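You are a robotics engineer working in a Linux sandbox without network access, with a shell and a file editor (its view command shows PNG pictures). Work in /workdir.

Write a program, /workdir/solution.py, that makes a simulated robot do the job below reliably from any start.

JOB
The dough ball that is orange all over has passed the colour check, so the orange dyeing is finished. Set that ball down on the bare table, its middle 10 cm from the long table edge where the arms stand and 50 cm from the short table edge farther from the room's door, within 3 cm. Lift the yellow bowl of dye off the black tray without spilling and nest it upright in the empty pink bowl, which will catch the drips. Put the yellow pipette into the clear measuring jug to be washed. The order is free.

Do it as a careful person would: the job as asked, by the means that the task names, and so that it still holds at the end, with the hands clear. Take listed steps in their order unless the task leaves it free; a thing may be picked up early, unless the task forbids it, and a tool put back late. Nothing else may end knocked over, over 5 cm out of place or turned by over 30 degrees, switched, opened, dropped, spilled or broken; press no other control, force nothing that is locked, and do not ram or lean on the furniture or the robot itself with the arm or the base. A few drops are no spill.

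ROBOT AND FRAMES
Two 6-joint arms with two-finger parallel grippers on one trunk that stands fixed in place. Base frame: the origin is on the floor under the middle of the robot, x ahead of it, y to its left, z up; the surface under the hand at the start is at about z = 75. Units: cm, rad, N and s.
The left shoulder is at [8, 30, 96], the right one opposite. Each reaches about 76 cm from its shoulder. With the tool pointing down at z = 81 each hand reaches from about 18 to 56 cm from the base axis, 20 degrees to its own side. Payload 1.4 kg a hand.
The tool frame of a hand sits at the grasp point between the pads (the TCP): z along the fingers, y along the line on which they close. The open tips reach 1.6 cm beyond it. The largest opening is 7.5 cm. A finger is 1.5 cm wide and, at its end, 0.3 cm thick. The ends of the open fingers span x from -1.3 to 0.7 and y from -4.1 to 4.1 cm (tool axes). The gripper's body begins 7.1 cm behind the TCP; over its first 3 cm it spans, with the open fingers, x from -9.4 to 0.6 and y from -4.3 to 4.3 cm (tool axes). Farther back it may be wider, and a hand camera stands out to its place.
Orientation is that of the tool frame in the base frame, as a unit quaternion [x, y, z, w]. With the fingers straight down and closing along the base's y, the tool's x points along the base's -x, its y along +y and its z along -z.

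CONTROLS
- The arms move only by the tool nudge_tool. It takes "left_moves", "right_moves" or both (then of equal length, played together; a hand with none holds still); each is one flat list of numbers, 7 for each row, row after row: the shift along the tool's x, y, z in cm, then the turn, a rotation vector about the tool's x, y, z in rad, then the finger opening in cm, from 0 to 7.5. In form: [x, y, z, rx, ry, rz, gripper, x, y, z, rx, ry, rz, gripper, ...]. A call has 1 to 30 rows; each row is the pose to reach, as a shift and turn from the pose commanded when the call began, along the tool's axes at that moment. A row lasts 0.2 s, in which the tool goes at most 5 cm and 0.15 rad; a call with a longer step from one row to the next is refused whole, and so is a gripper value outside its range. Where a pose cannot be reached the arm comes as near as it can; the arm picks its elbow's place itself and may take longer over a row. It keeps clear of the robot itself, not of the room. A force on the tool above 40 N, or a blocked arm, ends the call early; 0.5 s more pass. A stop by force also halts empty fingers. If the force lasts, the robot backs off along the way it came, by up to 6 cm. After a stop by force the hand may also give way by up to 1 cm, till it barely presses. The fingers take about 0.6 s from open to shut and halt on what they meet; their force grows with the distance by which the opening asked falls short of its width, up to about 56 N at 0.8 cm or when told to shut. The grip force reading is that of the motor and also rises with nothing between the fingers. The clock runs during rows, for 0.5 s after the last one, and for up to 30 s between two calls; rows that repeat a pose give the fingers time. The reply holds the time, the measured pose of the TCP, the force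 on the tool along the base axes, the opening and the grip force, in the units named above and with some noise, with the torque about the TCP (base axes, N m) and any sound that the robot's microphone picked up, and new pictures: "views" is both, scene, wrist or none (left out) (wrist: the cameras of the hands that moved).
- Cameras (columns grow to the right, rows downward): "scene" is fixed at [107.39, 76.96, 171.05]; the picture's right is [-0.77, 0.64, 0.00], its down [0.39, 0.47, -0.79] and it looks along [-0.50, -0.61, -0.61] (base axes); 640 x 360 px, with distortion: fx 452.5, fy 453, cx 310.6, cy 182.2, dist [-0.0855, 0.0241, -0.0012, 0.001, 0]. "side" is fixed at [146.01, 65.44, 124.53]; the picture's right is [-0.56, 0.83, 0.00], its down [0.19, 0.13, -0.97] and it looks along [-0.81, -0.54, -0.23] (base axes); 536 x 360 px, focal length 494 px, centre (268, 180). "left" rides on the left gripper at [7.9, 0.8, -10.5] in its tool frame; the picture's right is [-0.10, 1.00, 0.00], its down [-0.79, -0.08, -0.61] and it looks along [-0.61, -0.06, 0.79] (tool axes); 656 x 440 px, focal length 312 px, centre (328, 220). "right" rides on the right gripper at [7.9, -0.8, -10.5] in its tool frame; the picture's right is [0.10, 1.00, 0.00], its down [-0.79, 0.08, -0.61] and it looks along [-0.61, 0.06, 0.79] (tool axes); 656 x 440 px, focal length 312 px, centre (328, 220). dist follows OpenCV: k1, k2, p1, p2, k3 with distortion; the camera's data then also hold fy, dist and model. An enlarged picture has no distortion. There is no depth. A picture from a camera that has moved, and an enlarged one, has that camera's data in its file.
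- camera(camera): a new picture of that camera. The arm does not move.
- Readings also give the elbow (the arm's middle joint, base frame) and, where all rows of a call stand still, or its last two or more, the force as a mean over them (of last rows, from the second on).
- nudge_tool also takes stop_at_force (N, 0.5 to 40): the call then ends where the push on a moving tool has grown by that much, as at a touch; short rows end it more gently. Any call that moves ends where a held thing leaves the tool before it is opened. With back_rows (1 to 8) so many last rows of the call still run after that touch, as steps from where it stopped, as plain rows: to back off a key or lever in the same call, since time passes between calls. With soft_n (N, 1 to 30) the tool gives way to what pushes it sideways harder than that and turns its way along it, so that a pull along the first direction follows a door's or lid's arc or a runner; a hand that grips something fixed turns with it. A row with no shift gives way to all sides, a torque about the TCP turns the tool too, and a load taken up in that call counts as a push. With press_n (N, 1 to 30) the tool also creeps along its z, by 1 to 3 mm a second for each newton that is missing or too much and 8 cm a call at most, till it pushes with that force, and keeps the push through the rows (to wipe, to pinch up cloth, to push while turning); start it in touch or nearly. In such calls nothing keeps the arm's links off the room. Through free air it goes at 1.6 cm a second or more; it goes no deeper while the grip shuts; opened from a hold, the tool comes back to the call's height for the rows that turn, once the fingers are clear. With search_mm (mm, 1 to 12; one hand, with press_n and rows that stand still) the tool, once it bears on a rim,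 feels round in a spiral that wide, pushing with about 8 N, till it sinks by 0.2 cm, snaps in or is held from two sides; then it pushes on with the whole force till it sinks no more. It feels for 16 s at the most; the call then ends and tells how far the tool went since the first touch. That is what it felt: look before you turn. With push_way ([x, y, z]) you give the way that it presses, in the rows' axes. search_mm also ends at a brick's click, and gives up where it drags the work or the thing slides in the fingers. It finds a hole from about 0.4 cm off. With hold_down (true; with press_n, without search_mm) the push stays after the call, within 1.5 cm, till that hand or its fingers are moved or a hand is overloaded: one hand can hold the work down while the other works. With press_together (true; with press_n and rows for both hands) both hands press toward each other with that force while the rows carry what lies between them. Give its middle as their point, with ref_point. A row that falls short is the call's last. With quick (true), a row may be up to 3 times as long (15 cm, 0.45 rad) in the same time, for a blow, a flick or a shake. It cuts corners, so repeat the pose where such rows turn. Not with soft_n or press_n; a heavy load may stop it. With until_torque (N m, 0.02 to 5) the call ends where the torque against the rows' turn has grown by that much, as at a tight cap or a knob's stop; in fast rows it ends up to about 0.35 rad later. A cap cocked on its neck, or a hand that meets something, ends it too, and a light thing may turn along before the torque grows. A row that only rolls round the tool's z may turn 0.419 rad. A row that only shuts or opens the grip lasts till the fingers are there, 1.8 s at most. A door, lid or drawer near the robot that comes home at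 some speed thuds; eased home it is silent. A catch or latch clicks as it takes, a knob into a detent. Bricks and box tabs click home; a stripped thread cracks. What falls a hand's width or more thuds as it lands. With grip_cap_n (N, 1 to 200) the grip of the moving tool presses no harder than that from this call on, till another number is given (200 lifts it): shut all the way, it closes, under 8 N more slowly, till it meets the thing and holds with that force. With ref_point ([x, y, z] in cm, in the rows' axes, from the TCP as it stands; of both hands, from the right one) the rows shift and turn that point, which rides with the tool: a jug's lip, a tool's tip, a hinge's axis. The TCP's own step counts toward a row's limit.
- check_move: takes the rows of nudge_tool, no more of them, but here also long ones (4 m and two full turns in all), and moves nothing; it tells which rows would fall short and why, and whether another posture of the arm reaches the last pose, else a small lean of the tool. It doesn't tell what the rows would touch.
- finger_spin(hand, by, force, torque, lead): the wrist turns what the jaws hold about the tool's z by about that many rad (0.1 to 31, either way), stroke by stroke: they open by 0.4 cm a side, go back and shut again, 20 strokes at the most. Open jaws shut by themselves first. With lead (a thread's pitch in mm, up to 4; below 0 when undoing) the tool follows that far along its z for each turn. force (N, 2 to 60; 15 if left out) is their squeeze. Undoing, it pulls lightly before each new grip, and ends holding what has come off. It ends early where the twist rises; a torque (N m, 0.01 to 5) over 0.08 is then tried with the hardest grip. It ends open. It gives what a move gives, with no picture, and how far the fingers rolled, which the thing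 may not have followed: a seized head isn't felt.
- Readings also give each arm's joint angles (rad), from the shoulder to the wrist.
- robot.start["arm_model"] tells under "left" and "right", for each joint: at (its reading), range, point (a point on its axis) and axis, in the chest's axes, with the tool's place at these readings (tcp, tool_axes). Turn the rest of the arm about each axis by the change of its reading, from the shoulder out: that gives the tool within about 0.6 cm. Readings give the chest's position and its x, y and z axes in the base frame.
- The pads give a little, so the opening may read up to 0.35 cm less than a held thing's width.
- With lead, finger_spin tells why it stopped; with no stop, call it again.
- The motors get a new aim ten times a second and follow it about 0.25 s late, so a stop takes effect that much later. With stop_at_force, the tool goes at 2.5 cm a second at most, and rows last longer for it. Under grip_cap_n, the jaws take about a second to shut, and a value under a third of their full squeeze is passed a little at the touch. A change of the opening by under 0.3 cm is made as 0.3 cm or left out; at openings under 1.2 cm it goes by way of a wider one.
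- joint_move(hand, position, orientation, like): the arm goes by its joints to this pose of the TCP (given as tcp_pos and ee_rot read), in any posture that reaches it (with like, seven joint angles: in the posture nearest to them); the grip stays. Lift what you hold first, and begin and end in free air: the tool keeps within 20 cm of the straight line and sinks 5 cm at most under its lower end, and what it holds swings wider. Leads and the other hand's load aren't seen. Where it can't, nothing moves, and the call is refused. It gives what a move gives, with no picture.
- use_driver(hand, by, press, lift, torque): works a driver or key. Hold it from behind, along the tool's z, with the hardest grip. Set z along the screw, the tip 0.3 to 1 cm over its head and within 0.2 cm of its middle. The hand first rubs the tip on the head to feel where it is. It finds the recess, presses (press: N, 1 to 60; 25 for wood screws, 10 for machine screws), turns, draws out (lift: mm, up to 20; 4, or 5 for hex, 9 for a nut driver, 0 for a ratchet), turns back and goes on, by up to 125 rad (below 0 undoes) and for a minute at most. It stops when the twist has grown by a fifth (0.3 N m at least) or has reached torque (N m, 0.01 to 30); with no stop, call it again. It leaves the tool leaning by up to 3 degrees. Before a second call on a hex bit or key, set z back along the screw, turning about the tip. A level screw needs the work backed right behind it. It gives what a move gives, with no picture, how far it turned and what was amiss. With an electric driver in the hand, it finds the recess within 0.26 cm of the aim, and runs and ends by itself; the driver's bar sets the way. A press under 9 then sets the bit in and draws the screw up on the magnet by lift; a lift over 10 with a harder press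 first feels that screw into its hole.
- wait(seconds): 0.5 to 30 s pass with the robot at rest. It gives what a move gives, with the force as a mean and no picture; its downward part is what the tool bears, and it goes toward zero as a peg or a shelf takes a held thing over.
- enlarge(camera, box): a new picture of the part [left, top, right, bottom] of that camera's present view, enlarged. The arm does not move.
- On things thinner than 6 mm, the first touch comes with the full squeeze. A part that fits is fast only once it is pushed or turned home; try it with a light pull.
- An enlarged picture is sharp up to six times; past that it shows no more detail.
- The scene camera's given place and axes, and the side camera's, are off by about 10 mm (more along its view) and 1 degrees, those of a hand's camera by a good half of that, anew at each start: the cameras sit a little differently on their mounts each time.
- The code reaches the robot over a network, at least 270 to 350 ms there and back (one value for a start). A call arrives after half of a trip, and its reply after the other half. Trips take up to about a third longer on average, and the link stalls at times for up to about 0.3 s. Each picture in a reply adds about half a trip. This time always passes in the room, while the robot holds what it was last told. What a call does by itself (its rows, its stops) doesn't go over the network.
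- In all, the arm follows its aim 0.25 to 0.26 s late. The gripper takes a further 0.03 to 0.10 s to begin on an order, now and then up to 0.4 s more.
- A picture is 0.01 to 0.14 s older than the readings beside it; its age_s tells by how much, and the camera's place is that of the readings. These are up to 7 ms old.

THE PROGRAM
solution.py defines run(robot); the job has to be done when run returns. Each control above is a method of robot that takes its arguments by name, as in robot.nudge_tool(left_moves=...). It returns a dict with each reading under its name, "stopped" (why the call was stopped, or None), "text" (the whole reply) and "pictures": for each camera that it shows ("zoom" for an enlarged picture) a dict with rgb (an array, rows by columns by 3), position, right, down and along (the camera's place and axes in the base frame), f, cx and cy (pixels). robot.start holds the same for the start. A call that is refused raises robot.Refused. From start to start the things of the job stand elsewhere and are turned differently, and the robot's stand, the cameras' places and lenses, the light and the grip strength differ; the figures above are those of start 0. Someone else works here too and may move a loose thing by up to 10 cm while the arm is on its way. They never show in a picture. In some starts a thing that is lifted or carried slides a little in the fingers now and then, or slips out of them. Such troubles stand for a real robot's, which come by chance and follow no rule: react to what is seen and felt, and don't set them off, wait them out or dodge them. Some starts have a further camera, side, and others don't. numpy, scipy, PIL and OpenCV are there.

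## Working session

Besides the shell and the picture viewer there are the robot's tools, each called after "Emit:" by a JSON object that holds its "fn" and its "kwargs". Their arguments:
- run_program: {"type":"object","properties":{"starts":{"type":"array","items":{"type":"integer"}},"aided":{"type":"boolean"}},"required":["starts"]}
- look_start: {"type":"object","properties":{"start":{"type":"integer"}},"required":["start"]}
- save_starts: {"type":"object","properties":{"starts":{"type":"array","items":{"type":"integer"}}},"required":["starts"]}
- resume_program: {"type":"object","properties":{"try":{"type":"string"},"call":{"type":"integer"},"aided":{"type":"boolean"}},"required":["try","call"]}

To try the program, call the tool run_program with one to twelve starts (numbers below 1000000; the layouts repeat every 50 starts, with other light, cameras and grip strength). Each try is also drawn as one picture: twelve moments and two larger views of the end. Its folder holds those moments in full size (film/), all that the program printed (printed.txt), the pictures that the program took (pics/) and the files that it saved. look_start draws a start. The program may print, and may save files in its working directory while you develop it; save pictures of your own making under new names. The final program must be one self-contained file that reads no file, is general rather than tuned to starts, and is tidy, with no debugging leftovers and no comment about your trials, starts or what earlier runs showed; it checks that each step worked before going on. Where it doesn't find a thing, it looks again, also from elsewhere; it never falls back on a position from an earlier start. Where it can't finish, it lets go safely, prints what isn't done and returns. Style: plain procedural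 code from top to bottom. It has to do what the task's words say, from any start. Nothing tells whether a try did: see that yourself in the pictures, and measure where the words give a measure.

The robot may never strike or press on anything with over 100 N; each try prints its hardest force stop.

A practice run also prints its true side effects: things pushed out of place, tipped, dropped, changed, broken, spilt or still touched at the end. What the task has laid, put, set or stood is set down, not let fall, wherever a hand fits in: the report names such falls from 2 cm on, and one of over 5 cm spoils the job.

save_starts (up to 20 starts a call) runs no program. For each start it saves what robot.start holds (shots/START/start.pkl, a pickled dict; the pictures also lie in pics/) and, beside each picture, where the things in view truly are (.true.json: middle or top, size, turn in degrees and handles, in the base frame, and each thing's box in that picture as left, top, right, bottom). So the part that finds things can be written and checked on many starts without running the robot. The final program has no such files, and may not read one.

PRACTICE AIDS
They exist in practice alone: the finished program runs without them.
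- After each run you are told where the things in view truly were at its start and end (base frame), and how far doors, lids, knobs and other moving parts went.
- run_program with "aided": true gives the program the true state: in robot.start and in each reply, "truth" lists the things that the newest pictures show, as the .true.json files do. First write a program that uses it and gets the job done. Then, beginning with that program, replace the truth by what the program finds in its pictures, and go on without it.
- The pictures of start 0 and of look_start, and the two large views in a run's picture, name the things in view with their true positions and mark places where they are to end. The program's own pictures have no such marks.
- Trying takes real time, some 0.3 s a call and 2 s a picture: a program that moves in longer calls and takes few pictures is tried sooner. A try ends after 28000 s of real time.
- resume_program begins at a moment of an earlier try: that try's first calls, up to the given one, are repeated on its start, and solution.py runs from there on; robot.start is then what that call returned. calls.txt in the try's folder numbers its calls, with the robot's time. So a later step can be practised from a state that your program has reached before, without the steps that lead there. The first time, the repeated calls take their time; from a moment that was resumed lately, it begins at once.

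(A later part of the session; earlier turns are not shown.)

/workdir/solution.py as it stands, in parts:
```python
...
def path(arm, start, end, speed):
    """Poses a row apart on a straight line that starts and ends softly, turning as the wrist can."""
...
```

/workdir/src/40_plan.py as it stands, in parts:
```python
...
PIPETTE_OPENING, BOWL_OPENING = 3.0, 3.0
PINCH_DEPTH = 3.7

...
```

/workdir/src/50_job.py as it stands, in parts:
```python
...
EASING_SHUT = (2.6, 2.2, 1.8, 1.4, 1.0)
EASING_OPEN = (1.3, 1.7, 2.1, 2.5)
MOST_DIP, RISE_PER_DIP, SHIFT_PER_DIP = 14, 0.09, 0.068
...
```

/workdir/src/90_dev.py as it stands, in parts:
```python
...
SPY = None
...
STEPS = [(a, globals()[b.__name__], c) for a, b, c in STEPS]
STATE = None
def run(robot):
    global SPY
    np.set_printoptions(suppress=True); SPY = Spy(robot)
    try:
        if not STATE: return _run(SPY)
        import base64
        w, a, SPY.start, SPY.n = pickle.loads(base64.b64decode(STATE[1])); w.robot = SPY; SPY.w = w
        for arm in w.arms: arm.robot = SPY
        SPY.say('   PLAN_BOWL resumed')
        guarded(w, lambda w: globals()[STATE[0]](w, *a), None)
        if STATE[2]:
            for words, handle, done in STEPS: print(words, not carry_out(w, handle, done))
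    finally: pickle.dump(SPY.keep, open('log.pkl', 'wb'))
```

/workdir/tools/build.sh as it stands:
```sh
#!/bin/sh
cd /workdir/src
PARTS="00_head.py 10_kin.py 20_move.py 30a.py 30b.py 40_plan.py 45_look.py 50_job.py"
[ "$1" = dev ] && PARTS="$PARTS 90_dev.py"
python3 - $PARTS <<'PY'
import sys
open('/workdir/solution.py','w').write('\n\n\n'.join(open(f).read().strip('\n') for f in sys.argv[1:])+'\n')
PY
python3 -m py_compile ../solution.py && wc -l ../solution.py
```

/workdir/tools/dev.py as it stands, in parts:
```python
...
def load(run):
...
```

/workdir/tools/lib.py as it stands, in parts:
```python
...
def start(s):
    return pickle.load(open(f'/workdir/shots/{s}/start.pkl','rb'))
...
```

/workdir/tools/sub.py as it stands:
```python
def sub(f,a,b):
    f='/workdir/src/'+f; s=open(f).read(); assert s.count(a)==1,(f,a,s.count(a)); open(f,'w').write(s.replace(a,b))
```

```bash
cd /workdir; cat > tools/resume.py <<'E'
# usage: resume.py checkpoint-name finish(0/1) RUN... ; builds solution.py that goes on from that checkpoint of whichever run is resumed
import sys,glob,base64,os,re,pickle,zlib
os.system('/workdir/tools/build.sh dev >/dev/null'); S={}
for run in sys.argv[3:]:
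    f=sorted(glob.glob('/workdir/runs/%s/cp_%s_*.pkl'%(run,sys.argv[1])),key=lambda s:int(re.findall(r'\d+',s)[-1]))[0]
    w,a,st,n=pickle.load(open(f,'rb')); w.clutter=w.clutter.round(2)
    t=float([l.split()[1] for l in open('/workdir/runs/%s/calls.txt'%run) if l.split()[0]==str(n)][0])
    S[t]=base64.b64encode(zlib.compress(pickle.dumps((w,a,st,n)))); print(run,'call',n,t)
s=open('/workdir/solution.py').read().replace('STATE = None','STATE = (%r, %r, %r)'%(sys.argv[1],S,sys.argv[2]=='1'))
open('/workdir/solution.py','w').write(s); print(len(s))
E
python3 - <<'E'
import sys; sys.path.insert(0,'tools')
from sub import sub
sub('90_dev.py','''        import base64
        w, a, SPY.start, SPY.n = pickle.loads(base64.b64decode(STATE[1])); w.robot''','''        import base64, zlib
        now = robot.start.get('time') or robot.wait(seconds=0.5)['time'] - 0.8; key = min(STATE[1], key=lambda t: abs(t - now))
        w, a, SPY.start, SPY.n = pickle.loads(zlib.decompress(base64.b64decode(STATE[1][key]))); w.robot''')
E
python3 tools/resume.py let_bowl_in 0 028_start33 028_start6 028_start29 028_start22
```

```text
028_start33 call 136 378.4
028_start6 call 135 396.4
028_start29 call 99 288.7
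028_start22 call 118 337.3
428267
```

Emit:
{"fn": "resume_program", "kwargs": {"try": "028_start33", "call": 136, "aided": true}}

```text
start 33: the program ran to its end; ended at 401 s after 10 calls; force stops 0; side effects: none; picture: runs/029_start33/film.png
truly, at the start (base frame, cm): all-orange dough ball middle [63.0, 20.0, 77.7], turned 90.0 degrees; craft table middle [102.0, 20.0, 37.5], turned 90.0 degrees; plastic bowl middle [66.0, 9.0, 78.0], turned 90.0 degrees; plastic bowl middle [45.7, 28.2, 77.7], turned -68.0 degrees; yellow pipette middle [46.0, -8.1, 75.5], turned 110.0 degrees; measuring jug middle [65.5, -20.0, 82.2], turned 0.0 degrees; scrap of dried leaf middle [50.8, 18.2, 75.2], turned 90.0 degrees; dark dried chickpea middle [51.3, 9.8, 75.3], turned 90.0 degrees; dark dried chickpea middle [50.1, 7.9, 75.4], turned 90.0 degrees; yellow pipette bulb middle [43.8, -3.1, 75.7], slid to -0.0 (shut 0.0, open 0.6); steel mixing bowl middle [57.0, -54.0, 80.2], turned 90.0 degrees; orange-dotted dough ball middle [70.5, 22.0, 77.4], turned 90.0 degrees; dark dried chickpea middle [59.4, -4.1, 75.4], turned 90.0 degrees; lid middle [47.5, 67.0, 86.1], turned 98.0 degrees; dye bottle middle [47.5, 67.0, 80.8], turned 98.0 degrees; orange-flecked dough ball middle [72.5, 13.2, 77.4], turned 90.0 degrees
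truly, at the end (base frame, cm): all-orange dough ball middle [50.8, -22.1, 77.4], turned 60.0 degrees; craft table middle [102.0, 20.0, 37.5], turned 90.0 degrees; plastic bowl middle [46.2, 27.5, 79.3], turned 89.0 degrees; plastic bowl middle [46.2, 27.5, 77.7], turned -71.0 degrees; yellow pipette middle [65.6, -20.1, 81.9], turned -160.0 degrees; measuring jug middle [65.6, -20.5, 82.2], turned 9.0 degrees; scrap of dried leaf middle [50.8, 18.2, 75.2], turned 90.0 degrees; dark dried chickpea middle [51.3, 9.8, 75.3], turned 90.0 degrees; dark dried chickpea middle [50.1, 7.9, 75.4], turned 90.0 degrees; orange-dotted dough ball middle [70.5, 22.0, 77.4], turned 90.0 degrees; lid middle [47.5, 67.0, 86.1], turned 98.0 degrees; steel mixing bowl middle [57.0, -54.0, 80.2], turned 90.0 degrees; split dough ball middle [77.1, 28.1, 77.4], turned 90.0 degrees; dye bottle middle [47.5, 67.0, 80.8], turned 98.0 degrees; orange-flecked dough ball middle [72.5, 13.2, 77.4], turned 90.0 degrees; blue-patched dough ball middle [77.2, 14.9, 77.5], turned 90.0 degrees
truly, parts that move: yellow pipette bulb slides from 0 (shut) to 6 (open) mm: -0 at the start, -0 to -0 on the way, -0 at the end; kitchen scale tare button slides from 0 (shut) to 2 (open) mm: -0 at the start, -0 to -0 on the way, -0 at the end
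```

Emit:
{"fn": "resume_program", "kwargs": {"try": "028_start6", "call": 135, "aided": true}}

```text
start 6: the program ran to its end; ended at 420 s after 10 calls; force stops 0; side effects: none; picture: runs/030_start6/film.png
truly, at the start (base frame, cm): all-orange dough ball middle [68.0, 20.0, 77.7], turned 90.0 degrees; craft table middle [107.0, 20.0, 37.5], turned 90.0 degrees; plastic bowl middle [71.0, 9.0, 78.0], turned 90.0 degrees; plastic bowl middle [50.8, 32.9, 77.7], turned 112.0 degrees; yellow pipette middle [50.3, 3.6, 75.5], turned 88.0 degrees; measuring jug middle [70.5, -20.0, 82.2], turned 0.0 degrees; scrap of dried leaf middle [55.8, 18.2, 75.2], turned 90.0 degrees; yellow pipette bulb middle [50.1, 9.0, 75.7], slid to -0.0 (shut 0.0, open 0.6); dark dried chickpea middle [55.1, 7.9, 75.4], turned 90.0 degrees; steel mixing bowl middle [62.0, -54.0, 80.2], turned 90.0 degrees; dark dried chickpea middle [64.4, -4.1, 75.4], turned 90.0 degrees; orange-dotted dough ball middle [75.5, 22.0, 77.4], turned 90.0 degrees; dye bottle middle [52.5, 67.0, 80.8], turned 98.0 degrees; orange-flecked dough ball middle [77.5, 13.2, 77.4], turned 90.0 degrees; split dough ball middle [82.1, 28.1, 77.4], turned 90.0 degrees; kitchen scale middle [82.0, -34.5, 75.9], turned 94.0 degrees
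truly, at the end (base frame, cm): all-orange dough ball middle [55.4, -22.0, 77.4], turned 58.0 degrees; craft table middle [107.0, 20.0, 37.5], turned 90.0 degrees; plastic bowl middle [51.1, 32.4, 79.3], turned 88.0 degrees; plastic bowl middle [51.1, 32.4, 77.7], turned 108.0 degrees; yellow pipette middle [71.3, -19.8, 82.3], turned -177.0 degrees; measuring jug middle [70.5, -20.0, 82.2], turned 0.0 degrees; scrap of dried leaf middle [55.8, 18.2, 75.2], turned 90.0 degrees; dark dried chickpea middle [55.1, 7.9, 75.4], turned 90.0 degrees; orange-dotted dough ball middle [75.5, 22.0, 77.4], turned 90.0 degrees; split dough ball middle [82.1, 28.1, 77.4], turned 90.0 degrees; steel mixing bowl middle [62.0, -54.0, 80.2], turned 90.0 degrees; orange-flecked dough ball middle [77.5, 13.2, 77.4], turned 90.0 degrees; plastic bowl middle [68.5, 70.0, 77.7], turned 90.0 degrees; blue-patched dough ball middle [82.2, 14.9, 77.5], turned 90.0 degrees; red-stained pipette middle [90.7, 40.1, 80.1], turned 154.0 degrees
truly, parts that move: yellow pipette bulb slides from 0 (shut) to 6 (open) mm: -0 at the start, -0 to -0 on the way, -0 at the end; kitchen scale tare button slides from 0 (shut) to 2 (open) mm: -0 at the start, -0 to -0 on the way, -0 at the end
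```

Emit:
{"fn": "resume_program", "kwargs": {"try": "028_start29", "call": 99, "aided": true}}

```text
start 29: the program ran to its end; ended at 312 s after 10 calls; force stops 0; side effects: none; picture: runs/031_start29/film.png
truly, at the start (base frame, cm): all-orange dough ball middle [58.0, 25.0, 77.7], turned 90.0 degrees; craft table middle [97.0, 25.0, 37.5], turned 90.0 degrees; plastic bowl middle [61.0, 14.0, 78.0], turned 90.0 degrees; plastic bowl middle [40.7, 36.3, 77.7], turned 9.0 degrees; yellow pipette middle [37.3, -8.3, 75.5], turned 88.0 degrees; measuring jug middle [60.5, -15.0, 82.2], turned 0.0 degrees; scrap of dried leaf middle [45.8, 23.2, 75.2], turned 90.0 degrees; dark dried chickpea middle [46.3, 14.8, 75.3], turned 90.0 degrees; dark dried chickpea middle [45.1, 12.9, 75.4], turned 90.0 degrees; steel mixing bowl middle [52.0, -49.0, 80.2], turned 90.0 degrees; orange-dotted dough ball middle [65.5, 27.0, 77.4], turned 90.0 degrees; orange-flecked dough ball middle [67.5, 18.2, 77.4], turned 90.0 degrees; split dough ball middle [72.1, 33.1, 77.4], turned 90.0 degrees; kitchen scale middle [72.0, -29.5, 75.9], turned 94.0 degrees; dark dried chickpea middle [54.4, 0.9, 75.4], turned 90.0 degrees; blue-patched dough ball middle [72.2, 19.9, 77.5], turned 90.0 degrees
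truly, at the end (base frame, cm): all-orange dough ball middle [45.8, -16.6, 77.4], turned 89.0 degrees; craft table middle [97.0, 25.0, 37.5], turned 90.0 degrees; plastic bowl middle [41.3, 35.7, 79.6], turned 104.0 degrees; plastic bowl middle [41.3, 35.7, 77.7], turned 13.0 degrees; yellow pipette middle [60.5, -14.1, 82.0], turned -160.0 degrees; measuring jug middle [60.5, -15.0, 82.2], turned 0.0 degrees; scrap of dried leaf middle [45.8, 23.2, 75.2], turned 90.0 degrees; dark dried chickpea middle [46.3, 14.8, 75.3], turned 90.0 degrees; steel mixing bowl middle [52.0, -49.0, 80.2], turned 90.0 degrees; dark dried chickpea middle [45.1, 12.9, 75.4], turned 90.0 degrees; orange-dotted dough ball middle [65.5, 27.0, 77.4], turned 90.0 degrees; split dough ball middle [72.1, 33.1, 77.4], turned 90.0 degrees; orange-flecked dough ball middle [67.7, 18.3, 77.4], turned 88.0 degrees; blue-patched dough ball middle [72.2, 19.9, 77.5], turned 90.0 degrees; dark dried chickpea middle [54.4, 0.9, 75.4], turned 90.0 degrees
truly, parts that move: kitchen scale tare button slides from 0 (shut) to 2 (open) mm: -0 at the start, -0 to -0 on the way, -0 at the end
```

```bash
cd /workdir; for r in 029_start33 030_start6 031_start29; do echo $r; cut -c1-150 runs/$r/log.txt | sed 's/<lambda>>//' | grep -v -E "ball|jug|pipette"; done
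```

```text
029_start33
      TRUE yellow [45.8 27.8 82.6] 90.0 1
      TRUE pink [45.7 28.2 77.7] -68.0 
   PLAN_BOWL resumed
137 385.2 l let_bowl_in>move 30 [44.1 32.5 82.4] D27.2 t38 r-21 F [-4  1 -1] gap 0.56 50.8  
      TRUE yellow [45.6 28.2 81.2] 88.0 14
138 386.8 l let_bowl_in>move 4 [44.2 32.5 82.4] D27.2 t38 r-21 F [-1  0 -1] gap 0.56 50.7  
         miss [ 0.1 -0.   0.3] 0.3 sag [ 1.1 -0.1  1.3]
139 388.4 l let_bowl_in>set_fingers 4 [44.2 32.5 82.4] D27.3 t38 r-21 F [-3  0 -1] gap 0.62 8.3  
140 389.8 l let_bowl_in>set_fingers 2 [44.3 32.5 82.5] D27.3 t38 r-20 F [-2  0 -1] gap 1.34 0.2  
      TRUE yellow [46.2 27.5 79.3] 89.0 
      TRUE pink [46.2 27.5 77.7] -71.0 
141 391.0 l let_bowl_in>set_fingers 2 [44.5 32.5 82.5] D27.3 t39 r-21 F [-3  0 -1] gap 1.74 0.0  
142 392.2 l let_bowl_in>set_fingers 2 [44.8 32.5 82.7] D27.4 t39 r-21 F [-3  0  0] gap 2.13 0.1  
143 393.4 l let_bowl_in>set_fingers 2 [44.8 32.5 82.8] D27.4 t39 r-21 F [-2  1 -1] gap 2.52 0.1  
144 395.2 l let_bowl_in>back_off>set_fingers 5 [44.8 32.4 82.8] D27.4 t39 r-21 F [-2  1 -1] gap 3.02 0.0  
145 398.2 l let_bowl_in>back_off>move 11 [44.  32.1 85.7] D27.6 t39 r-21 F [ 2  0 -2] gap 3.02 0.0  
146 401.0 l let_bowl_in>back_off>rise>move 10 [44.  32.  90.6] D30.1 t39 r-21 F [ 0  0 -2] gap 3.02 0.0  
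030_start6
      TRUE yellow [50.7 32.5 82.6] 90.0 1
      TRUE pink [50.8 32.9 77.7] 112.0 
   PLAN_BOWL resumed
136 403.4 l let_bowl_in>move 30 [48.9 37.2 82.8] D30.9 t39 r-17 F [-3  1 -1] gap 0.58 58.3  
      TRUE yellow [50.6 32.9 81.2] 89.0 14
137 404.9 l let_bowl_in>move 3 [48.9 37.2 82.8] D30.9 t39 r-17 F [-2  0 -1] gap 0.58 58.4  
         miss [-0.1 -0.1  0.5] 0.4 sag [ 0.9 -0.   1.5]
138 406.5 l let_bowl_in>set_fingers 4 [48.9 37.2 82.8] D31.0 t39 r-17 F [-2  0 -1] gap 0.64 6.5  
139 408.0 l let_bowl_in>set_fingers 2 [49.  37.2 82.9] D31.0 t40 r-17 F [-3  1  0] gap 1.34 0.2  
      TRUE yellow [51.  32.5 79.3] 89.0 
      TRUE pink [51.  32.5 77.7] 109.0 
140 409.4 l let_bowl_in>set_fingers 2 [49.5 37.3 83.3] D31.2 t40 r-17 F [-2  0  0] gap 1.73 0.0  
141 410.6 l let_bowl_in>set_fingers 2 [49.6 37.3 83.4] D31.2 t41 r-17 F [-1  0  0] gap 2.14 0.0  
142 412.0 l let_bowl_in>set_fingers 2 [49.6 37.3 83.4] D31.2 t41 r-17 F [-2  0  0] gap 2.53 0.1  
143 414.1 l let_bowl_in>back_off>set_fingers 5 [49.6 37.3 83.4] D31.2 t41 r-17 F [-1  0  0] gap 3.04 0.1  
144 417.2 l let_bowl_in>back_off>move 11 [48.4 36.8 85.8] D31.1 t40 r-17 F [ 1  1 -2] gap 3.04 0.1  
         miss [-0.3 -0.1 -0.3] 0.7 sag [0.2 0.  0.2]
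145 420.1 l let_bowl_in>back_off>rise>move 10 [48.5 36.8 91. ] D33.2 t40 r-17 F [ 0 -1 -3] gap 3.04 0.1  
031_start29
      TRUE yellow [40.9 36.1 82.4] 98.0 1
      TRUE pink [40.7 36.3 77.7] 9.0 
   PLAN_BOWL resumed
100 295.5 l let_bowl_in>move 30 [36.7 39.  82.8] D34.5 t5 r-22 F [-3  0 -2] gap 0.68 58.2  
      TRUE yellow [40.6 36.5 81.4] 98.0 13
101 297.3 l let_bowl_in>move 5 [36.7 39.  82.7] D34.6 t4 r-23 F [-3 -2 -1] gap 0.68 58.2  
         miss [ 0.1 -0.   0.1] 0.4 sag [ 0.5 -0.1  0.7]
102 299.0 l let_bowl_in>set_fingers 4 [36.8 39.  82.8] D34.7 t4 r-23 F [-4 -2 -2] gap 0.72 6.5  
      TRUE yellow [40.7 36.5 81.1] 98.0 16
103 300.2 l let_bowl_in>set_fingers 2 [36.8 38.9 82.8] D34.7 t4 r-23 F [-2 -1 -1] gap 1.36 0.0  
      TRUE yellow [41.3 35.7 79.6] 104.0 
      TRUE pink [41.3 35.7 77.7] 13.0 
104 301.4 l let_bowl_in>set_fingers 2 [36.8 38.9 82.8] D34.7 t4 r-23 F [-1  0 -1] gap 1.72 0.2  
105 302.6 l let_bowl_in>set_fingers 2 [36.9 38.9 82.8] D34.7 t4 r-23 F [0 0 0] gap 2.12 0.0  
106 303.9 l let_bowl_in>set_fingers 2 [36.9 38.9 82.8] D34.7 t4 r-23 F [ 0  0 -1] gap 2.52 0.2  
107 305.7 l let_bowl_in>back_off>set_fingers 5 [36.9 38.9 82.8] D34.7 t4 r-23 F [ 0  1 -1] gap 3.04 0.1  
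108 308.9 l let_bowl_in>back_off>move 11 [36.8 38.9 85.8] D35.8 t4 r-23 F [ 0  0 -3] gap 3.04 0.0  
109 311.7 l let_bowl_in>back_off>rise>move 10 [36.8 38.8 90.9] D38.0 t4 r-23 F [ 0  0 -2] gap 3.04 0.0  
```

```bash
cd /workdir; python3 - <<'E'
from PIL import Image
import glob, numpy as np
ims=[]
for r in ('029_start33','030_start6','031_start29'):
    fs=sorted(glob.glob(f'runs/{r}/film/*')); im=Image.open(fs[-1]).convert('RGB'); a=np.array(im).astype(int)
    m=(a[...,0]>150)&(a[...,1]<60)&(a[...,2]<40); m[:150]=0; y,x=np.median(np.argwhere(m),axis=0)
    ims.append(im.crop((x-70,y-55,x+70,y+55)).resize((490,385),Image.LANCZOS))
W=Image.new('RGB',(490*3,385))
for i,im in enumerate(ims): W.paste(im,(490*i,0))
W.save('out/a.png')
E
```

```text
(no output)
```

View /workdir/out/a.png

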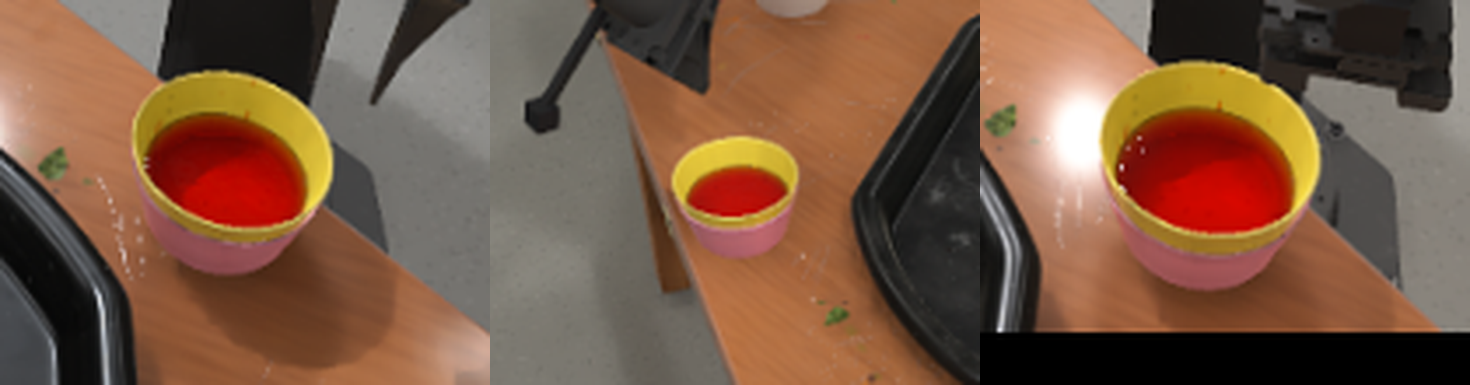

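```bash
cd /workdir; python3 - <<'E'
import sys; sys.path.insert(0,'tools')
from sub import sub
sub('40_plan.py','PINCH_DEPTH = 3.7','PINCH_DEPTH = 3.5')
sub('50_job.py','EASING_OPEN = (1.3, 1.7, 2.1, 2.5)','EASING_OPEN = (1.3, 2.0)')
E
tools/build.sh dev
```

```text
1567 ../solution.py
```

Emit:
{"fn": "run_program", "kwargs": {"starts": [83,85,84,88,56,57,68,71,75,82,72,79], "aided": true}}

```text
start 83: the program ran to its end; ended at 454 s after 160 calls; force stops 0; side effects: none; picture: runs/032_start83/film.png
truly, at the start (base frame, cm): all-orange dough ball middle [63.0, 20.0, 77.7], turned 90.0 degrees; craft table middle [102.0, 20.0, 37.5], turned 90.0 degrees; plastic bowl middle [66.0, 9.0, 78.0], turned 90.0 degrees; plastic bowl middle [45.7, 28.2, 77.7], turned -68.0 degrees; yellow pipette middle [46.0, -8.1, 75.5], turned 110.0 degrees; measuring jug middle [65.5, -20.0, 82.2], turned 0.0 degrees; scrap of dried leaf middle [50.8, 18.2, 75.2], turned 90.0 degrees; dark dried chickpea middle [51.3, 9.8, 75.3], turned 90.0 degrees; dark dried chickpea middle [50.1, 7.9, 75.4], turned 90.0 degrees; yellow pipette bulb middle [43.8, -3.1, 75.7], slid to -0.0 (shut 0.0, open 0.6); steel mixing bowl middle [57.0, -54.0, 80.2], turned 90.0 degrees; orange-dotted dough ball middle [70.5, 22.0, 77.4], turned 90.0 degrees; dark dried chickpea middle [59.4, -4.1, 75.4], turned 90.0 degrees; lid middle [47.5, 67.0, 86.1], turned 98.0 degrees; dye bottle middle [47.5, 67.0, 80.8], turned 98.0 degrees; orange-flecked dough ball middle [72.5, 13.2, 77.4], turned 90.0 degrees
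truly, at the end (base frame, cm): all-orange dough ball middle [50.7, -21.8, 77.4], turned 59.0 degrees; craft table middle [102.0, 20.0, 37.5], turned 90.0 degrees; plastic bowl middle [46.1, 27.8, 79.3], turned 90.0 degrees; plastic bowl middle [46.1, 27.8, 77.7], turned -70.0 degrees; yellow pipette middle [66.2, -19.6, 82.2], turned -173.0 degrees; measuring jug middle [65.5, -20.0, 82.2], turned 0.0 degrees; lid middle [47.5, 67.0, 86.1], turned 98.0 degrees; steel mixing bowl middle [57.0, -54.0, 80.2], turned 90.0 degrees; scrap of dried leaf middle [50.8, 18.2, 75.2], turned 90.0 degrees; dye bottle middle [47.5, 67.0, 80.8], turned 98.0 degrees; lid middle [48.7, 73.8, 86.1], turned 80.0 degrees; dark dried chickpea middle [50.1, 7.9, 75.4], turned 90.0 degrees; dye bottle middle [48.7, 73.8, 80.8], turned 80.0 degrees
truly, parts that move: yellow pipette bulb slides from 0 (shut) to 6 (open) mm: -0 at the start, -0 to -0 on the way, -0 at the end; kitchen scale tare button slides from 0 (shut) to 2 (open) mm: -0 at the start, -0 to -0 on the way, -0 at the end
All three steps are done.

start 85: the program ran to its end; ended at 390 s after 137 calls; force stops 0; side effects: none; picture: runs/032_start85/film.png
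truly, at the start (base frame, cm): all-orange dough ball middle [63.0, 15.0, 77.7], turned 90.0 degrees; craft table middle [102.0, 15.0, 37.5], turned 90.0 degrees; plastic bowl middle [66.0, 4.0, 78.0], turned 90.0 degrees; plastic bowl middle [47.3, 23.0, 77.7], turned -92.0 degrees; yellow pipette middle [43.9, -5.3, 75.5], turned 114.0 degrees; measuring jug middle [65.5, -25.0, 82.2], turned 0.0 degrees; scrap of dried leaf middle [50.8, 13.2, 75.2], turned 90.0 degrees; dark dried chickpea middle [51.3, 4.8, 75.3], turned 90.0 degrees; dark dried chickpea middle [59.4, -9.1, 75.4], turned 90.0 degrees; dark dried chickpea middle [50.1, 2.9, 75.4], turned 90.0 degrees; yellow pipette bulb middle [41.4, -0.5, 75.7], slid to -0.0 (shut 0.0, open 0.6); lid middle [47.5, 62.0, 86.1], turned 98.0 degrees; dye bottle middle [47.5, 62.0, 80.8], turned 98.0 degrees; steel mixing bowl middle [57.0, -59.0, 80.2], turned 90.0 degrees; orange-dotted dough ball middle [70.5, 17.0, 77.4], turned 90.0 degrees; split dough ball middle [77.1, 23.1, 77.4], turned 90.0 degrees
truly, at the end (base frame, cm): all-orange dough ball middle [50.6, -26.7, 77.4], turned 75.0 degrees; craft table middle [102.0, 15.0, 37.5], turned 90.0 degrees; plastic bowl middle [47.5, 22.7, 79.3], turned 88.0 degrees; plastic bowl middle [47.5, 22.7, 77.7], turned -92.0 degrees; yellow pipette middle [66.2, -24.8, 82.2], turned -177.0 degrees; measuring jug middle [65.5, -25.0, 82.2], turned 0.0 degrees; lid middle [47.5, 62.0, 86.1], turned 98.0 degrees; dye bottle middle [47.5, 62.0, 80.8], turned 98.0 degrees; lid middle [48.7, 68.8, 86.1], turned 80.0 degrees; steel mixing bowl middle [57.0, -59.0, 80.2], turned 90.0 degrees; dye bottle middle [48.7, 68.8, 80.8], turned 80.0 degrees; scrap of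 dried leaf middle [50.8, 13.2, 75.2], turned 90.0 degrees; lid middle [47.5, 75.6, 86.1], turned 93.0 degrees; dye bottle middle [47.5, 75.6, 80.8], turned 93.0 degrees
truly, parts that move: yellow pipette bulb slides from 0 (shut) to 6 (open) mm: -0 at the start, -0 to -0 on the way, -0 at the end; kitchen scale tare button slides from 0 (shut) to 2 (open) mm: -0 at the start, -0 to -0 on the way, -0 at the end
All three steps are done.

start 84: the program ran to its end; ended at 406 s after 138 calls; force stops 0; side effects: none; picture: runs/032_start84/film.png
truly, at the start (base frame, cm): all-orange dough ball middle [68.0, 25.0, 77.7], turned 90.0 degrees; craft table middle [107.0, 25.0, 37.5], turned 90.0 degrees; plastic bowl middle [71.0, 14.0, 78.0], turned 90.0 degrees; plastic bowl middle [50.5, 35.3, 77.7], turned 62.0 degrees; yellow pipette middle [51.6, 7.4, 75.5], turned -108.0 degrees; measuring jug middle [70.5, -15.0, 82.2], turned 0.0 degrees; scrap of dried leaf middle [55.8, 23.2, 75.2], turned 90.0 degrees; steel mixing bowl middle [62.0, -49.0, 80.2], turned 90.0 degrees; yellow pipette bulb middle [50.3, 2.1, 75.7], slid to -0.0 (shut 0.0, open 0.6); orange-dotted dough ball middle [75.5, 27.0, 77.4], turned 90.0 degrees; orange-flecked dough ball middle [77.5, 18.2, 77.4], turned 90.0 degrees; split dough ball middle [82.1, 33.1, 77.4], turned 90.0 degrees; lid middle [52.5, 72.0, 86.1], turned 98.0 degrees; kitchen scale middle [82.0, -29.5, 75.9], turned 94.0 degrees; dye bottle middle [52.5, 72.0, 80.8], turned 98.0 degrees; blue-patched dough ball middle [82.2, 19.9, 77.5], turned 90.0 degrees
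truly, at the end (base frame, cm): all-orange dough ball middle [55.3, -16.3, 77.4], turned 60.0 degrees; craft table middle [107.0, 25.0, 37.5], turned 90.0 degrees; plastic bowl middle [50.7, 34.9, 79.4], turned 84.0 degrees; plastic bowl middle [50.7, 34.9, 77.7], turned 62.0 degrees; yellow pipette middle [71.7, -14.2, 82.4], turned -163.0 degrees; measuring jug middle [70.5, -15.0, 82.2], turned 0.0 degrees; steel mixing bowl middle [62.0, -49.0, 80.2], turned 90.0 degrees; scrap of dried leaf middle [55.8, 23.2, 75.2], turned 90.0 degrees; lid middle [52.5, 72.0, 86.1], turned 98.0 degrees; dark dried chickpea middle [55.1, 12.9, 75.4], turned 90.0 degrees; dye bottle middle [52.5, 72.0, 80.8], turned 98.0 degrees
truly, parts that move: yellow pipette bulb slides from 0 (shut) to 6 (open) mm: -0 at the start, -0 to -0 on the way, -0 at the end; kitchen scale tare button slides from 0 (shut) to 2 (open) mm: -0 at the start, -0 to -0 on the way, -0 at the end
All three steps are done.

start 88: the program ran to its end; ended at 398 s after 134 calls; force stops 0; side effects: none; picture: runs/032_start88/film.png
truly, at the start (base frame, cm): all-orange dough ball middle [63.0, 20.0, 77.7], turned 90.0 degrees; craft table middle [102.0, 20.0, 37.5], turned 90.0 degrees; plastic bowl middle [66.0, 9.0, 78.0], turned 90.0 degrees; plastic bowl middle [45.7, 30.6, 77.7], turned -79.0 degrees; yellow pipette middle [45.8, -9.6, 75.5], turned -12.0 degrees; measuring jug middle [65.5, -20.0, 82.2], turned 0.0 degrees; scrap of dried leaf middle [50.8, 18.2, 75.2], turned 90.0 degrees; yellow pipette bulb middle [51.2, -10.4, 75.7], slid to -0.0 (shut 0.0, open 0.6); dark dried chickpea middle [51.3, 9.8, 75.3], turned 90.0 degrees; dark dried chickpea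 middle [50.1, 7.9, 75.4], turned 90.0 degrees; steel mixing bowl middle [57.0, -54.0, 80.2], turned 90.0 degrees; orange-dotted dough ball middle [70.5, 22.0, 77.4], turned 90.0 degrees; dark dried chickpea middle [59.4, -4.1, 75.4], turned 90.0 degrees; lid middle [47.5, 67.0, 86.1], turned 98.0 degrees; orange-flecked dough ball middle [72.5, 13.2, 77.4], turned 90.0 degrees; dye bottle middle [47.5, 67.0, 80.8], turned 98.0 degrees
truly, at the end (base frame, cm): all-orange dough ball middle [51.0, -21.6, 77.4], turned 45.0 degrees; craft table middle [102.0, 20.0, 37.5], turned 90.0 degrees; plastic bowl middle [45.7, 30.3, 79.4], turned 96.0 degrees; plastic bowl middle [45.7, 30.3, 77.7], turned -82.0 degrees; yellow pipette middle [66.2, -19.7, 82.2], turned -170.0 degrees; measuring jug middle [65.5, -20.0, 82.2], turned 0.0 degrees; lid middle [47.5, 67.0, 86.1], turned 98.0 degrees; steel mixing bowl middle [57.0, -54.0, 80.2], turned 90.0 degrees; scrap of dried leaf middle [50.8, 18.2, 75.2], turned 90.0 degrees; dye bottle middle [47.5, 67.0, 80.8], turned 98.0 degrees; lid middle [48.7, 73.8, 86.1], turned 80.0 degrees; dye bottle middle [48.7, 73.8, 80.8], turned 80.0 degrees; dark dried chickpea middle [50.1, 7.9, 75.4], turned 90.0 degrees
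truly, parts that move: yellow pipette bulb slides from 0 (shut) to 6 (open) mm: -0 at the start, -0 to -0 on the way, -0 at the end; kitchen scale tare button slides from 0 (shut) to 2 (open) mm: -0 at the start, -0 to -0 on the way, -0 at the end
All three steps are done.

start 56: the program ran to its end; ended at 453 s after 157 calls; force stops 0; side effects: none; picture: runs/032_start56/film.png
truly, at the start (base frame, cm): all-orange dough ball middle [68.0, 20.0, 77.7], turned 90.0 degrees; craft table middle [107.0, 20.0, 37.5], turned 90.0 degrees; plastic bowl middle [71.0, 9.0, 78.0], turned 90.0 degrees; plastic bowl middle [50.8, 32.9, 77.7], turned 112.0 degrees; yellow pipette middle [50.3, 3.6, 75.5], turned 88.0 degrees; measuring jug middle [70.5, -20.0, 82.2], turned 0.0 degrees; scrap of dried leaf middle [55.8, 18.2, 75.2], turned 90.0 degrees; yellow pipette bulb middle [50.1, 9.0, 75.7], slid to -0.0 (shut 0.0, open 0.6); dark dried chickpea middle [55.1, 7.9, 75.4], turned 90.0 degrees; steel mixing bowl middle [62.0, -54.0, 80.2], turned 90.0 degrees; dark dried chickpea middle [64.4, -4.1, 75.4], turned 90.0 degrees; orange-dotted dough ball middle [75.5, 22.0, 77.4], turned 90.0 degrees; lid middle [52.5, 67.0, 86.1], turned 98.0 degrees; dye bottle middle [52.5, 67.0, 80.8], turned 98.0 degrees; orange-flecked dough ball middle [77.5, 13.2, 77.4], turned 90.0 degrees; split dough ball middle [82.1, 28.1, 77.4], turned 90.0 degrees
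truly, at the end (base frame, cm): all-orange dough ball middle [55.0, -22.0, 77.4], turned 76.0 degrees; craft table middle [107.0, 20.0, 37.5], turned 90.0 degrees; plastic bowl middle [51.0, 32.7, 79.7], turned 90.0 degrees; plastic bowl middle [51.0, 32.7, 77.7], turned 110.0 degrees; yellow pipette middle [71.4, -20.4, 82.2], turned -160.0 degrees; measuring jug middle [70.8, -20.9, 82.2], turned 16.0 degrees; lid middle [52.5, 67.0, 86.1], turned 98.0 degrees; steel mixing bowl middle [62.0, -54.0, 80.2], turned 90.0 degrees; dye bottle middle [52.5, 67.0, 80.8], turned 98.0 degrees; scrap of dried leaf middle [55.8, 18.2, 75.2], turned 90.0 degrees; lid middle [53.7, 73.8, 86.1], turned 80.0 degrees
truly, parts that move: yellow pipette bulb slides from 0 (shut) to 6 (open) mm: -0 at the start, -0 to -0 on the way, -0 at the end; kitchen scale tare button slides from 0 (shut) to 2 (open) mm: -0 at the start, -0 to -0 on the way, -0 at the end
All three steps are done.

start 57: the program ran to its end; ended at 443 s after 156 calls; force stops 0; side effects: none; picture: runs/032_start57/film.png
truly, at the start (base frame, cm): all-orange dough ball middle [68.0, 20.0, 77.7], turned 90.0 degrees; craft table middle [107.0, 20.0, 37.5], turned 90.0 degrees; plastic bowl middle [71.0, 9.0, 78.0], turned 90.0 degrees; plastic bowl middle [51.1, 36.1, 77.7], turned 87.0 degrees; yellow pipette middle [53.3, -3.6, 75.5], turned -88.0 degrees; measuring jug middle [70.5, -20.0, 82.2], turned 0.0 degrees; scrap of dried leaf middle [55.8, 18.2, 75.2], turned 90.0 degrees; dark dried chickpea middle [56.3, 9.8, 75.3], turned 90.0 degrees; dark dried chickpea middle [55.1, 7.9, 75.4], turned 90.0 degrees; steel mixing bowl middle [62.0, -54.0, 80.2], turned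 90.0 degrees; dark dried chickpea middle [64.4, -4.1, 75.4], turned 90.0 degrees; orange-dotted dough ball middle [75.5, 22.0, 77.4], turned 90.0 degrees; orange-flecked dough ball middle [77.5, 13.2, 77.4], turned 90.0 degrees; split dough ball middle [82.1, 28.1, 77.4], turned 90.0 degrees; kitchen scale middle [82.0, -34.5, 75.9], turned 94.0 degrees
truly, at the end (base frame, cm): all-orange dough ball middle [55.3, -21.6, 77.4], turned 57.0 degrees; craft table middle [107.0, 20.0, 37.5], turned 90.0 degrees; plastic bowl middle [51.5, 35.6, 79.3], turned 86.0 degrees; plastic bowl middle [51.5, 35.6, 77.7], turned 86.0 degrees; measuring jug middle [70.5, -20.0, 82.2], turned 0.0 degrees; lid middle [52.5, 67.0, 86.1], turned 98.0 degrees; steel mixing bowl middle [62.0, -54.0, 80.2], turned 90.0 degrees; dye bottle middle [52.5, 67.0, 80.8], turned 98.0 degrees; scrap of dried leaf middle [55.8, 18.2, 75.2], turned 90.0 degrees
truly, parts that move: yellow pipette bulb slides from 0 (shut) to 6 (open) mm: -0 at the start, -0 to -0 on the way, -0 at the end; kitchen scale tare button slides from 0 (shut) to 2 (open) mm: -0 at the start, -0 to -0 on the way, -0 at the end
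All three steps are done.

start 68: the program ran to its end; ended at 475 s after 165 calls; force stops 0; side effects: spilled 8 ml or g; something was spilt; picture: runs/032_start68/film.png
truly, at the start (base frame, cm): all-orange dough ball middle [68.0, 20.0, 77.7], turned 90.0 degrees; craft table middle [107.0, 20.0, 37.5], turned 90.0 degrees; plastic bowl middle [71.0, 9.0, 78.0], turned 90.0 degrees; plastic bowl middle [51.8, 26.4, 77.7], turned 83.0 degrees; yellow pipette middle [50.5, 10.7, 75.5], turned -77.0 degrees; measuring jug middle [70.5, -20.0, 82.2], turned 0.0 degrees; scrap of dried leaf middle [55.8, 18.2, 75.2], turned 90.0 degrees; dark dried chickpea middle [56.3, 9.8, 75.3], turned 90.0 degrees; dark dried chickpea middle [55.1, 7.9, 75.4], turned 90.0 degrees; yellow pipette bulb middle [52.1, 5.5, 75.7], slid to -0.0 (shut 0.0, open 0.6); steel mixing bowl middle [62.0, -54.0, 80.2], turned 90.0 degrees; dark dried chickpea middle [64.4, -4.1, 75.4], turned 90.0 degrees; orange-dotted dough ball middle [75.5, 22.0, 77.4], turned 90.0 degrees; dye bottle middle [52.5, 67.0, 80.8], turned 98.0 degrees; orange-flecked dough ball middle [77.5, 13.2, 77.4], turned 90.0 degrees; split dough ball middle [82.1, 28.1, 77.4], turned 90.0 degrees
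truly, at the end (base frame, cm): all-orange dough ball middle [55.3, -21.9, 77.4], turned 60.0 degrees; craft table middle [107.0, 20.0, 37.5], turned 90.0 degrees; plastic bowl middle [51.9, 25.0, 79.3], turned 90.0 degrees; plastic bowl middle [51.9, 25.0, 77.7], turned 90.0 degrees; yellow pipette middle [72.3, -19.3, 82.6], turned -169.0 degrees; measuring jug middle [70.5, -20.0, 82.2], turned 0.0 degrees; lid middle [52.5, 67.0, 86.1], turned 98.0 degrees; steel mixing bowl middle [62.0, -54.0, 80.2], turned 90.0 degrees; dye bottle middle [52.5, 67.0, 80.8], turned 98.0 degrees; scrap of dried leaf middle [55.8, 18.2, 75.2], turned 90.0 degrees; lid middle [53.7, 73.8, 86.1], turned 80.0 degrees
truly, parts that move: yellow pipette bulb slides from 0 (shut) to 6 (open) mm: -0 at the start, -0 to -0 on the way, -0 at the end; kitchen scale tare button slides from 0 (shut) to 2 (open) mm: -0 at the start, -0 to -0 on the way, -0 at the end
All three steps are done.

start 71: the program ran to its end; ended at 408 s after 139 calls; force stops 0; side effects: none; picture: runs/032_start71/film.png
truly, at the start (base frame, cm): all-orange dough ball middle [63.0, 25.0, 77.7], turned 90.0 degrees; craft table middle [102.0, 25.0, 37.5], turned 90.0 degrees; plastic bowl middle [66.0, 14.0, 78.0], turned 90.0 degrees; plastic bowl middle [46.0, 41.0, 77.7], turned 107.0 degrees; yellow pipette middle [45.9, 1.5, 75.5], turned 178.0 degrees; measuring jug middle [65.5, -15.0, 82.2], turned 0.0 degrees; scrap of dried leaf middle [50.8, 23.2, 75.2], turned 90.0 degrees; dark dried chickpea middle [50.1, 12.9, 75.4], turned 90.0 degrees; steel mixing bowl middle [57.0, -49.0, 80.2], turned 90.0 degrees; orange-dotted dough ball middle [70.5, 27.0, 77.4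], turned 90.0 degrees; orange-flecked dough ball middle [72.5, 18.2, 77.4], turned 90.0 degrees; dark dried chickpea middle [59.4, 0.9, 75.4], turned 90.0 degrees; kitchen scale middle [77.0, -29.5, 75.9], turned 94.0 degrees; split dough ball middle [77.1, 33.1, 77.4], turned 90.0 degrees; blue-patched dough ball middle [77.2, 19.9, 77.5], turned 90.0 degrees; dried chickpea middle [76.1, 16.2, 75.6], turned 90.0 degrees
truly, at the end (base frame, cm): all-orange dough ball middle [50.3, -17.2, 77.4], turned 60.0 degrees; craft table middle [102.0, 25.0, 37.5], turned 90.0 degrees; plastic bowl middle [46.4, 40.4, 79.3], turned 88.0 degrees; plastic bowl middle [46.4, 40.4, 77.7], turned 108.0 degrees; yellow pipette middle [65.9, -13.9, 82.1], turned -161.0 degrees; measuring jug middle [65.5, -15.0, 82.2], turned 0.0 degrees; steel mixing bowl middle [57.0, -49.0, 80.2], turned 90.0 degrees; scrap of dried leaf middle [50.8, 23.2, 75.2], turned 90.0 degrees; lid middle [47.5, 72.0, 86.1], turned 98.0 degrees; dark dried chickpea middle [51.3, 14.8, 75.3], turned 90.0 degrees; dark dried chickpea middle [50.1, 12.9, 75.4], turned 90.0 degrees; dye bottle middle [47.5, 72.0, 80.8], turned 98.0 degrees
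truly, parts that move: yellow pipette bulb slides from 0 (shut) to 6 (open) mm: -0 at the start, -0 to -0 on the way, -0 at the end; kitchen scale tare button slides from 0 (shut) to 2 (open) mm: -0 at the start, -0 to -0 on the way, -0 at the end
All three steps are done.

start 75: the program ran to its end; ended at 414 s after 144 calls; force stops 0; side effects: pink bowl was pushed out of place; picture: runs/032_start75/film.png
truly, at the start (base frame, cm): all-orange dough ball middle [68.0, 25.0, 77.7], turned 90.0 degrees; craft table middle [107.0, 25.0, 37.5], turned 90.0 degrees; plastic bowl middle [71.0, 14.0, 78.0], turned 90.0 degrees; plastic bowl middle [50.3, 34.5, 77.7], turned 113.0 degrees; yellow pipette middle [48.9, 3.2, 75.5], turned 134.0 degrees; measuring jug middle [70.5, -15.0, 82.2], turned 0.0 degrees; scrap of dried leaf middle [55.8, 23.2, 75.2], turned 90.0 degrees; dark dried chickpea middle [55.1, 12.9, 75.4], turned 90.0 degrees; yellow pipette bulb middle [44.9, 6.8, 75.7], slid to -0.0 (shut 0.0, open 0.6); steel mixing bowl middle [62.0, -49.0, 80.2], turned 90.0 degrees; orange-dotted dough ball middle [75.5, 27.0, 77.4], turned 90.0 degrees; dark dried chickpea middle [64.4, 0.9, 75.4], turned 90.0 degrees; orange-flecked dough ball middle [77.5, 18.2, 77.4], turned 90.0 degrees; split dough ball middle [82.1, 33.1, 77.4], turned 90.0 degrees; kitchen scale middle [82.0, -29.5, 75.9], turned 94.0 degrees
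truly, at the end (base frame, cm): all-orange dough ball middle [55.4, -16.6, 77.4], turned 45.0 degrees; craft table middle [107.0, 25.0, 37.5], turned 90.0 degrees; plastic bowl middle [49.4, 33.5, 79.3], turned 59.0 degrees; plastic bowl middle [49.4, 33.5, 77.7], turned 79.0 degrees; yellow pipette middle [72.2, -14.3, 82.6], turned -169.0 degrees; measuring jug middle [70.5, -15.0, 82.2], turned 0.0 degrees; steel mixing bowl middle [62.0, -49.0, 80.2], turned 90.0 degrees; scrap of dried leaf middle [55.8, 23.2, 75.2], turned 90.0 degrees; dark dried chickpea middle [55.1, 12.9, 75.4], turned 90.0 degrees; dye bottle middle [52.5, 72.0, 80.8], turned 98.0 degrees
truly, parts that move: yellow pipette bulb slides from 0 (shut) to 6 (open) mm: -0 at the start, -0 to -0 on the way, -0 at the end; kitchen scale tare button slides from 0 (shut) to 2 (open) mm: -0 at the start, -0 to -0 on the way, -0 at the end
All three steps are done.

start 82: the program ran to its end; ended at 344 s after 118 calls; force stops 0; side effects: none; picture: runs/032_start82/film.png
truly, at the start (base frame, cm): all-orange dough ball middle [58.0, 20.0, 77.7], turned 90.0 degrees; craft table middle [97.0, 20.0, 37.5], turned 90.0 degrees; plastic bowl middle [61.0, 9.0, 78.0], turned 90.0 degrees; plastic bowl middle [39.8, 33.7, 77.7], turned -173.0 degrees; yellow pipette middle [39.9, -9.6, 75.5], turned 92.0 degrees; measuring jug middle [60.5, -20.0, 82.2], turned 0.0 degrees; scrap of dried leaf middle [45.8, 18.2, 75.2], turned 90.0 degrees; dark dried chickpea middle [46.3, 9.8, 75.3], turned 90.0 degrees; dark dried chickpea middle [45.1, 7.9, 75.4], turned 90.0 degrees; steel mixing bowl middle [52.0, -54.0, 80.2], turned 90.0 degrees; yellow pipette bulb middle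 [39.3, -4.2, 75.7], slid to -0.0 (shut 0.0, open 0.6); orange-dotted dough ball middle [65.5, 22.0, 77.4], turned 90.0 degrees; dark dried chickpea middle [54.4, -4.1, 75.4], turned 90.0 degrees; split dough ball middle [72.1, 28.1, 77.4], turned 90.0 degrees; orange-flecked dough ball middle [67.5, 13.2, 77.4], turned 90.0 degrees; kitchen scale middle [72.0, -34.5, 75.9], turned 94.0 degrees
truly, at the end (base frame, cm): all-orange dough ball middle [45.6, -22.1, 77.4], turned 60.0 degrees; craft table middle [97.0, 20.0, 37.5], turned 90.0 degrees; plastic bowl middle [39.9, 33.5, 79.3], turned 88.0 degrees; plastic bowl middle [39.9, 33.5, 77.7], turned -172.0 degrees; yellow pipette middle [61.1, -19.5, 82.2], turned -168.0 degrees; measuring jug middle [60.5, -20.0, 82.2], turned 0.0 degrees; steel mixing bowl middle [52.0, -54.0, 80.2], turned 90.0 degrees; lid middle [42.5, 67.0, 86.1], turned 98.0 degrees; scrap of dried leaf middle [45.8, 18.2, 75.2], turned 90.0 degrees; dye bottle middle [42.5, 67.0, 80.8], turned 98.0 degrees; dark dried chickpea middle [46.3, 9.8, 75.3], turned 90.0 degrees; dark dried chickpea middle [45.1, 7.9, 75.4], turned 90.0 degrees; orange-dotted dough ball middle [65.5, 22.0, 77.4], turned 90.0 degrees
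truly, parts that move: yellow pipette bulb slides from 0 (shut) to 6 (open) mm: -0 at the start, -0 to -0 on the way, -0 at the end; kitchen scale tare button slides from 0 (shut) to 2 (open) mm: -0 at the start, -0 to -0 on the way, -0 at the end
All three steps are done.

start 72: the program ran to its end; ended at 398 s after 136 calls; force stops 0; side effects: none; picture: runs/032_start72/film.png
truly, at the start (base frame, cm): all-orange dough ball middle [68.0, 20.0, 77.7], turned 90.0 degrees; craft table middle [107.0, 20.0, 37.5], turned 90.0 degrees; plastic bowl middle [71.0, 9.0, 78.0], turned 90.0 degrees; plastic bowl middle [49.9, 29.7, 77.7], turned 1.0 degrees; yellow pipette middle [48.1, -7.5, 75.5], turned 105.0 degrees; measuring jug middle [70.5, -20.0, 82.2], turned 0.0 degrees; scrap of dried leaf middle [55.8, 18.2, 75.2], turned 90.0 degrees; yellow pipette bulb middle [46.4, -2.4, 75.7], slid to -0.0 (shut 0.0, open 0.6); steel mixing bowl middle [62.0, -54.0, 80.2], turned 90.0 degrees; orange-dotted dough ball middle [75.5, 22.0, 77.4], turned 90.0 degrees; lid middle [52.5, 67.0, 86.1], turned 98.0 degrees; dye bottle middle [52.5, 67.0, 80.8], turned 98.0 degrees; orange-flecked dough ball middle [77.5, 13.2, 77.4], turned 90.0 degrees; split dough ball middle [82.1, 28.1, 77.4], turned 90.0 degrees; kitchen scale middle [82.0, -34.5, 75.9], turned 94.0 degrees
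truly, at the end (base frame, cm): all-orange dough ball middle [55.9, -21.5, 77.4], turned 74.0 degrees; craft table middle [107.0, 20.0, 37.5], turned 90.0 degrees; plastic bowl middle [50.2, 29.2, 79.5], turned 83.0 degrees; plastic bowl middle [50.2, 29.2, 77.7], turned -1.0 degrees; yellow pipette middle [72.3, -19.4, 82.6], turned -170.0 degrees; measuring jug middle [70.5, -20.0, 82.2], turned 0.0 degrees; lid middle [52.5, 67.0, 86.1], turned 98.0 degrees; steel mixing bowl middle [62.0, -54.0, 80.2], turned 90.0 degrees; dye bottle middle [52.5, 67.0, 80.8], turned 98.0 degrees; scrap of dried leaf middle [55.8, 18.2, 75.2], turned 90.0 degrees; lid middle [53.7, 73.8, 86.1], turned 80.0 degrees
truly, parts that move: yellow pipette bulb slides from 0 (shut) to 6 (open) mm: -0 at the start, -0 to -0 on the way, -0 at the end; kitchen scale tare button slides from 0 (shut) to 2 (open) mm: -0 at the start, -0 to -0 on the way, -0 at the end
All three steps are done.

start 79: the program ran to its end; ended at 343 s after 121 calls; force stops 0; side effects: none; picture: runs/032_start79/film.png
truly, at the start (base frame, cm): all-orange dough ball middle [58.0, 25.0, 77.7], turned 90.0 degrees; craft table middle [97.0, 25.0, 37.5], turned 90.0 degrees; plastic bowl middle [61.0, 14.0, 78.0], turned 90.0 degrees; plastic bowl middle [40.7, 36.3, 77.7], turned 9.0 degrees; yellow pipette middle [37.3, -8.3, 75.5], turned 88.0 degrees; measuring jug middle [60.5, -15.0, 82.2], turned 0.0 degrees; scrap of dried leaf middle [45.8, 23.2, 75.2], turned 90.0 degrees; dark dried chickpea middle [46.3, 14.8, 75.3], turned 90.0 degrees; dark dried chickpea middle [45.1, 12.9, 75.4], turned 90.0 degrees; steel mixing bowl middle [52.0, -49.0, 80.2], turned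 90.0 degrees; orange-dotted dough ball middle [65.5, 27.0, 77.4], turned 90.0 degrees; orange-flecked dough ball middle [67.5, 18.2, 77.4], turned 90.0 degrees; split dough ball middle [72.1, 33.1, 77.4], turned 90.0 degrees; kitchen scale middle [72.0, -29.5, 75.9], turned 94.0 degrees; dark dried chickpea middle [54.4, 0.9, 75.4], turned 90.0 degrees; blue-patched dough ball middle [72.2, 19.9, 77.5], turned 90.0 degrees
truly, at the end (base frame, cm): all-orange dough ball middle [46.1, -17.1, 77.4], turned 90.0 degrees; craft table middle [97.0, 25.0, 37.5], turned 90.0 degrees; plastic bowl middle [41.4, 35.6, 79.6], turned 101.0 degrees; plastic bowl middle [41.4, 35.6, 77.7], turned 13.0 degrees; yellow pipette middle [60.2, -14.6, 81.7], turned -160.0 degrees; measuring jug middle [60.5, -15.0, 82.2], turned 0.0 degrees; steel mixing bowl middle [52.0, -49.0, 80.2], turned 90.0 degrees; scrap of dried leaf middle [45.8, 23.2, 75.2], turned 90.0 degrees; lid middle [42.5, 72.0, 86.1], turned 98.0 degrees; dark dried chickpea middle [46.3, 14.8, 75.3], turned 90.0 degrees; dark dried chickpea middle [45.1, 12.9, 75.4], turned 90.0 degrees; dye bottle middle [42.5, 72.0, 80.8], turned 98.0 degrees; orange-dotted dough ball middle [65.5, 27.0, 77.4], turned 90.0 degrees
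truly, parts that move: yellow pipette bulb slides from 0 (shut) to 6 (open) mm: -0 at the start, -0 to -0 on the way, -0 at the end; kitchen scale tare button slides from 0 (shut) to 2 (open) mm: -0 at the start, -0 to -0 on the way, -0 at the end; red-stained pipette bulb slides from 0 (shut) to 6 (open) mm: -0 at the start, -0 to -0 on the way, -0 at the end
All three steps are done.
```

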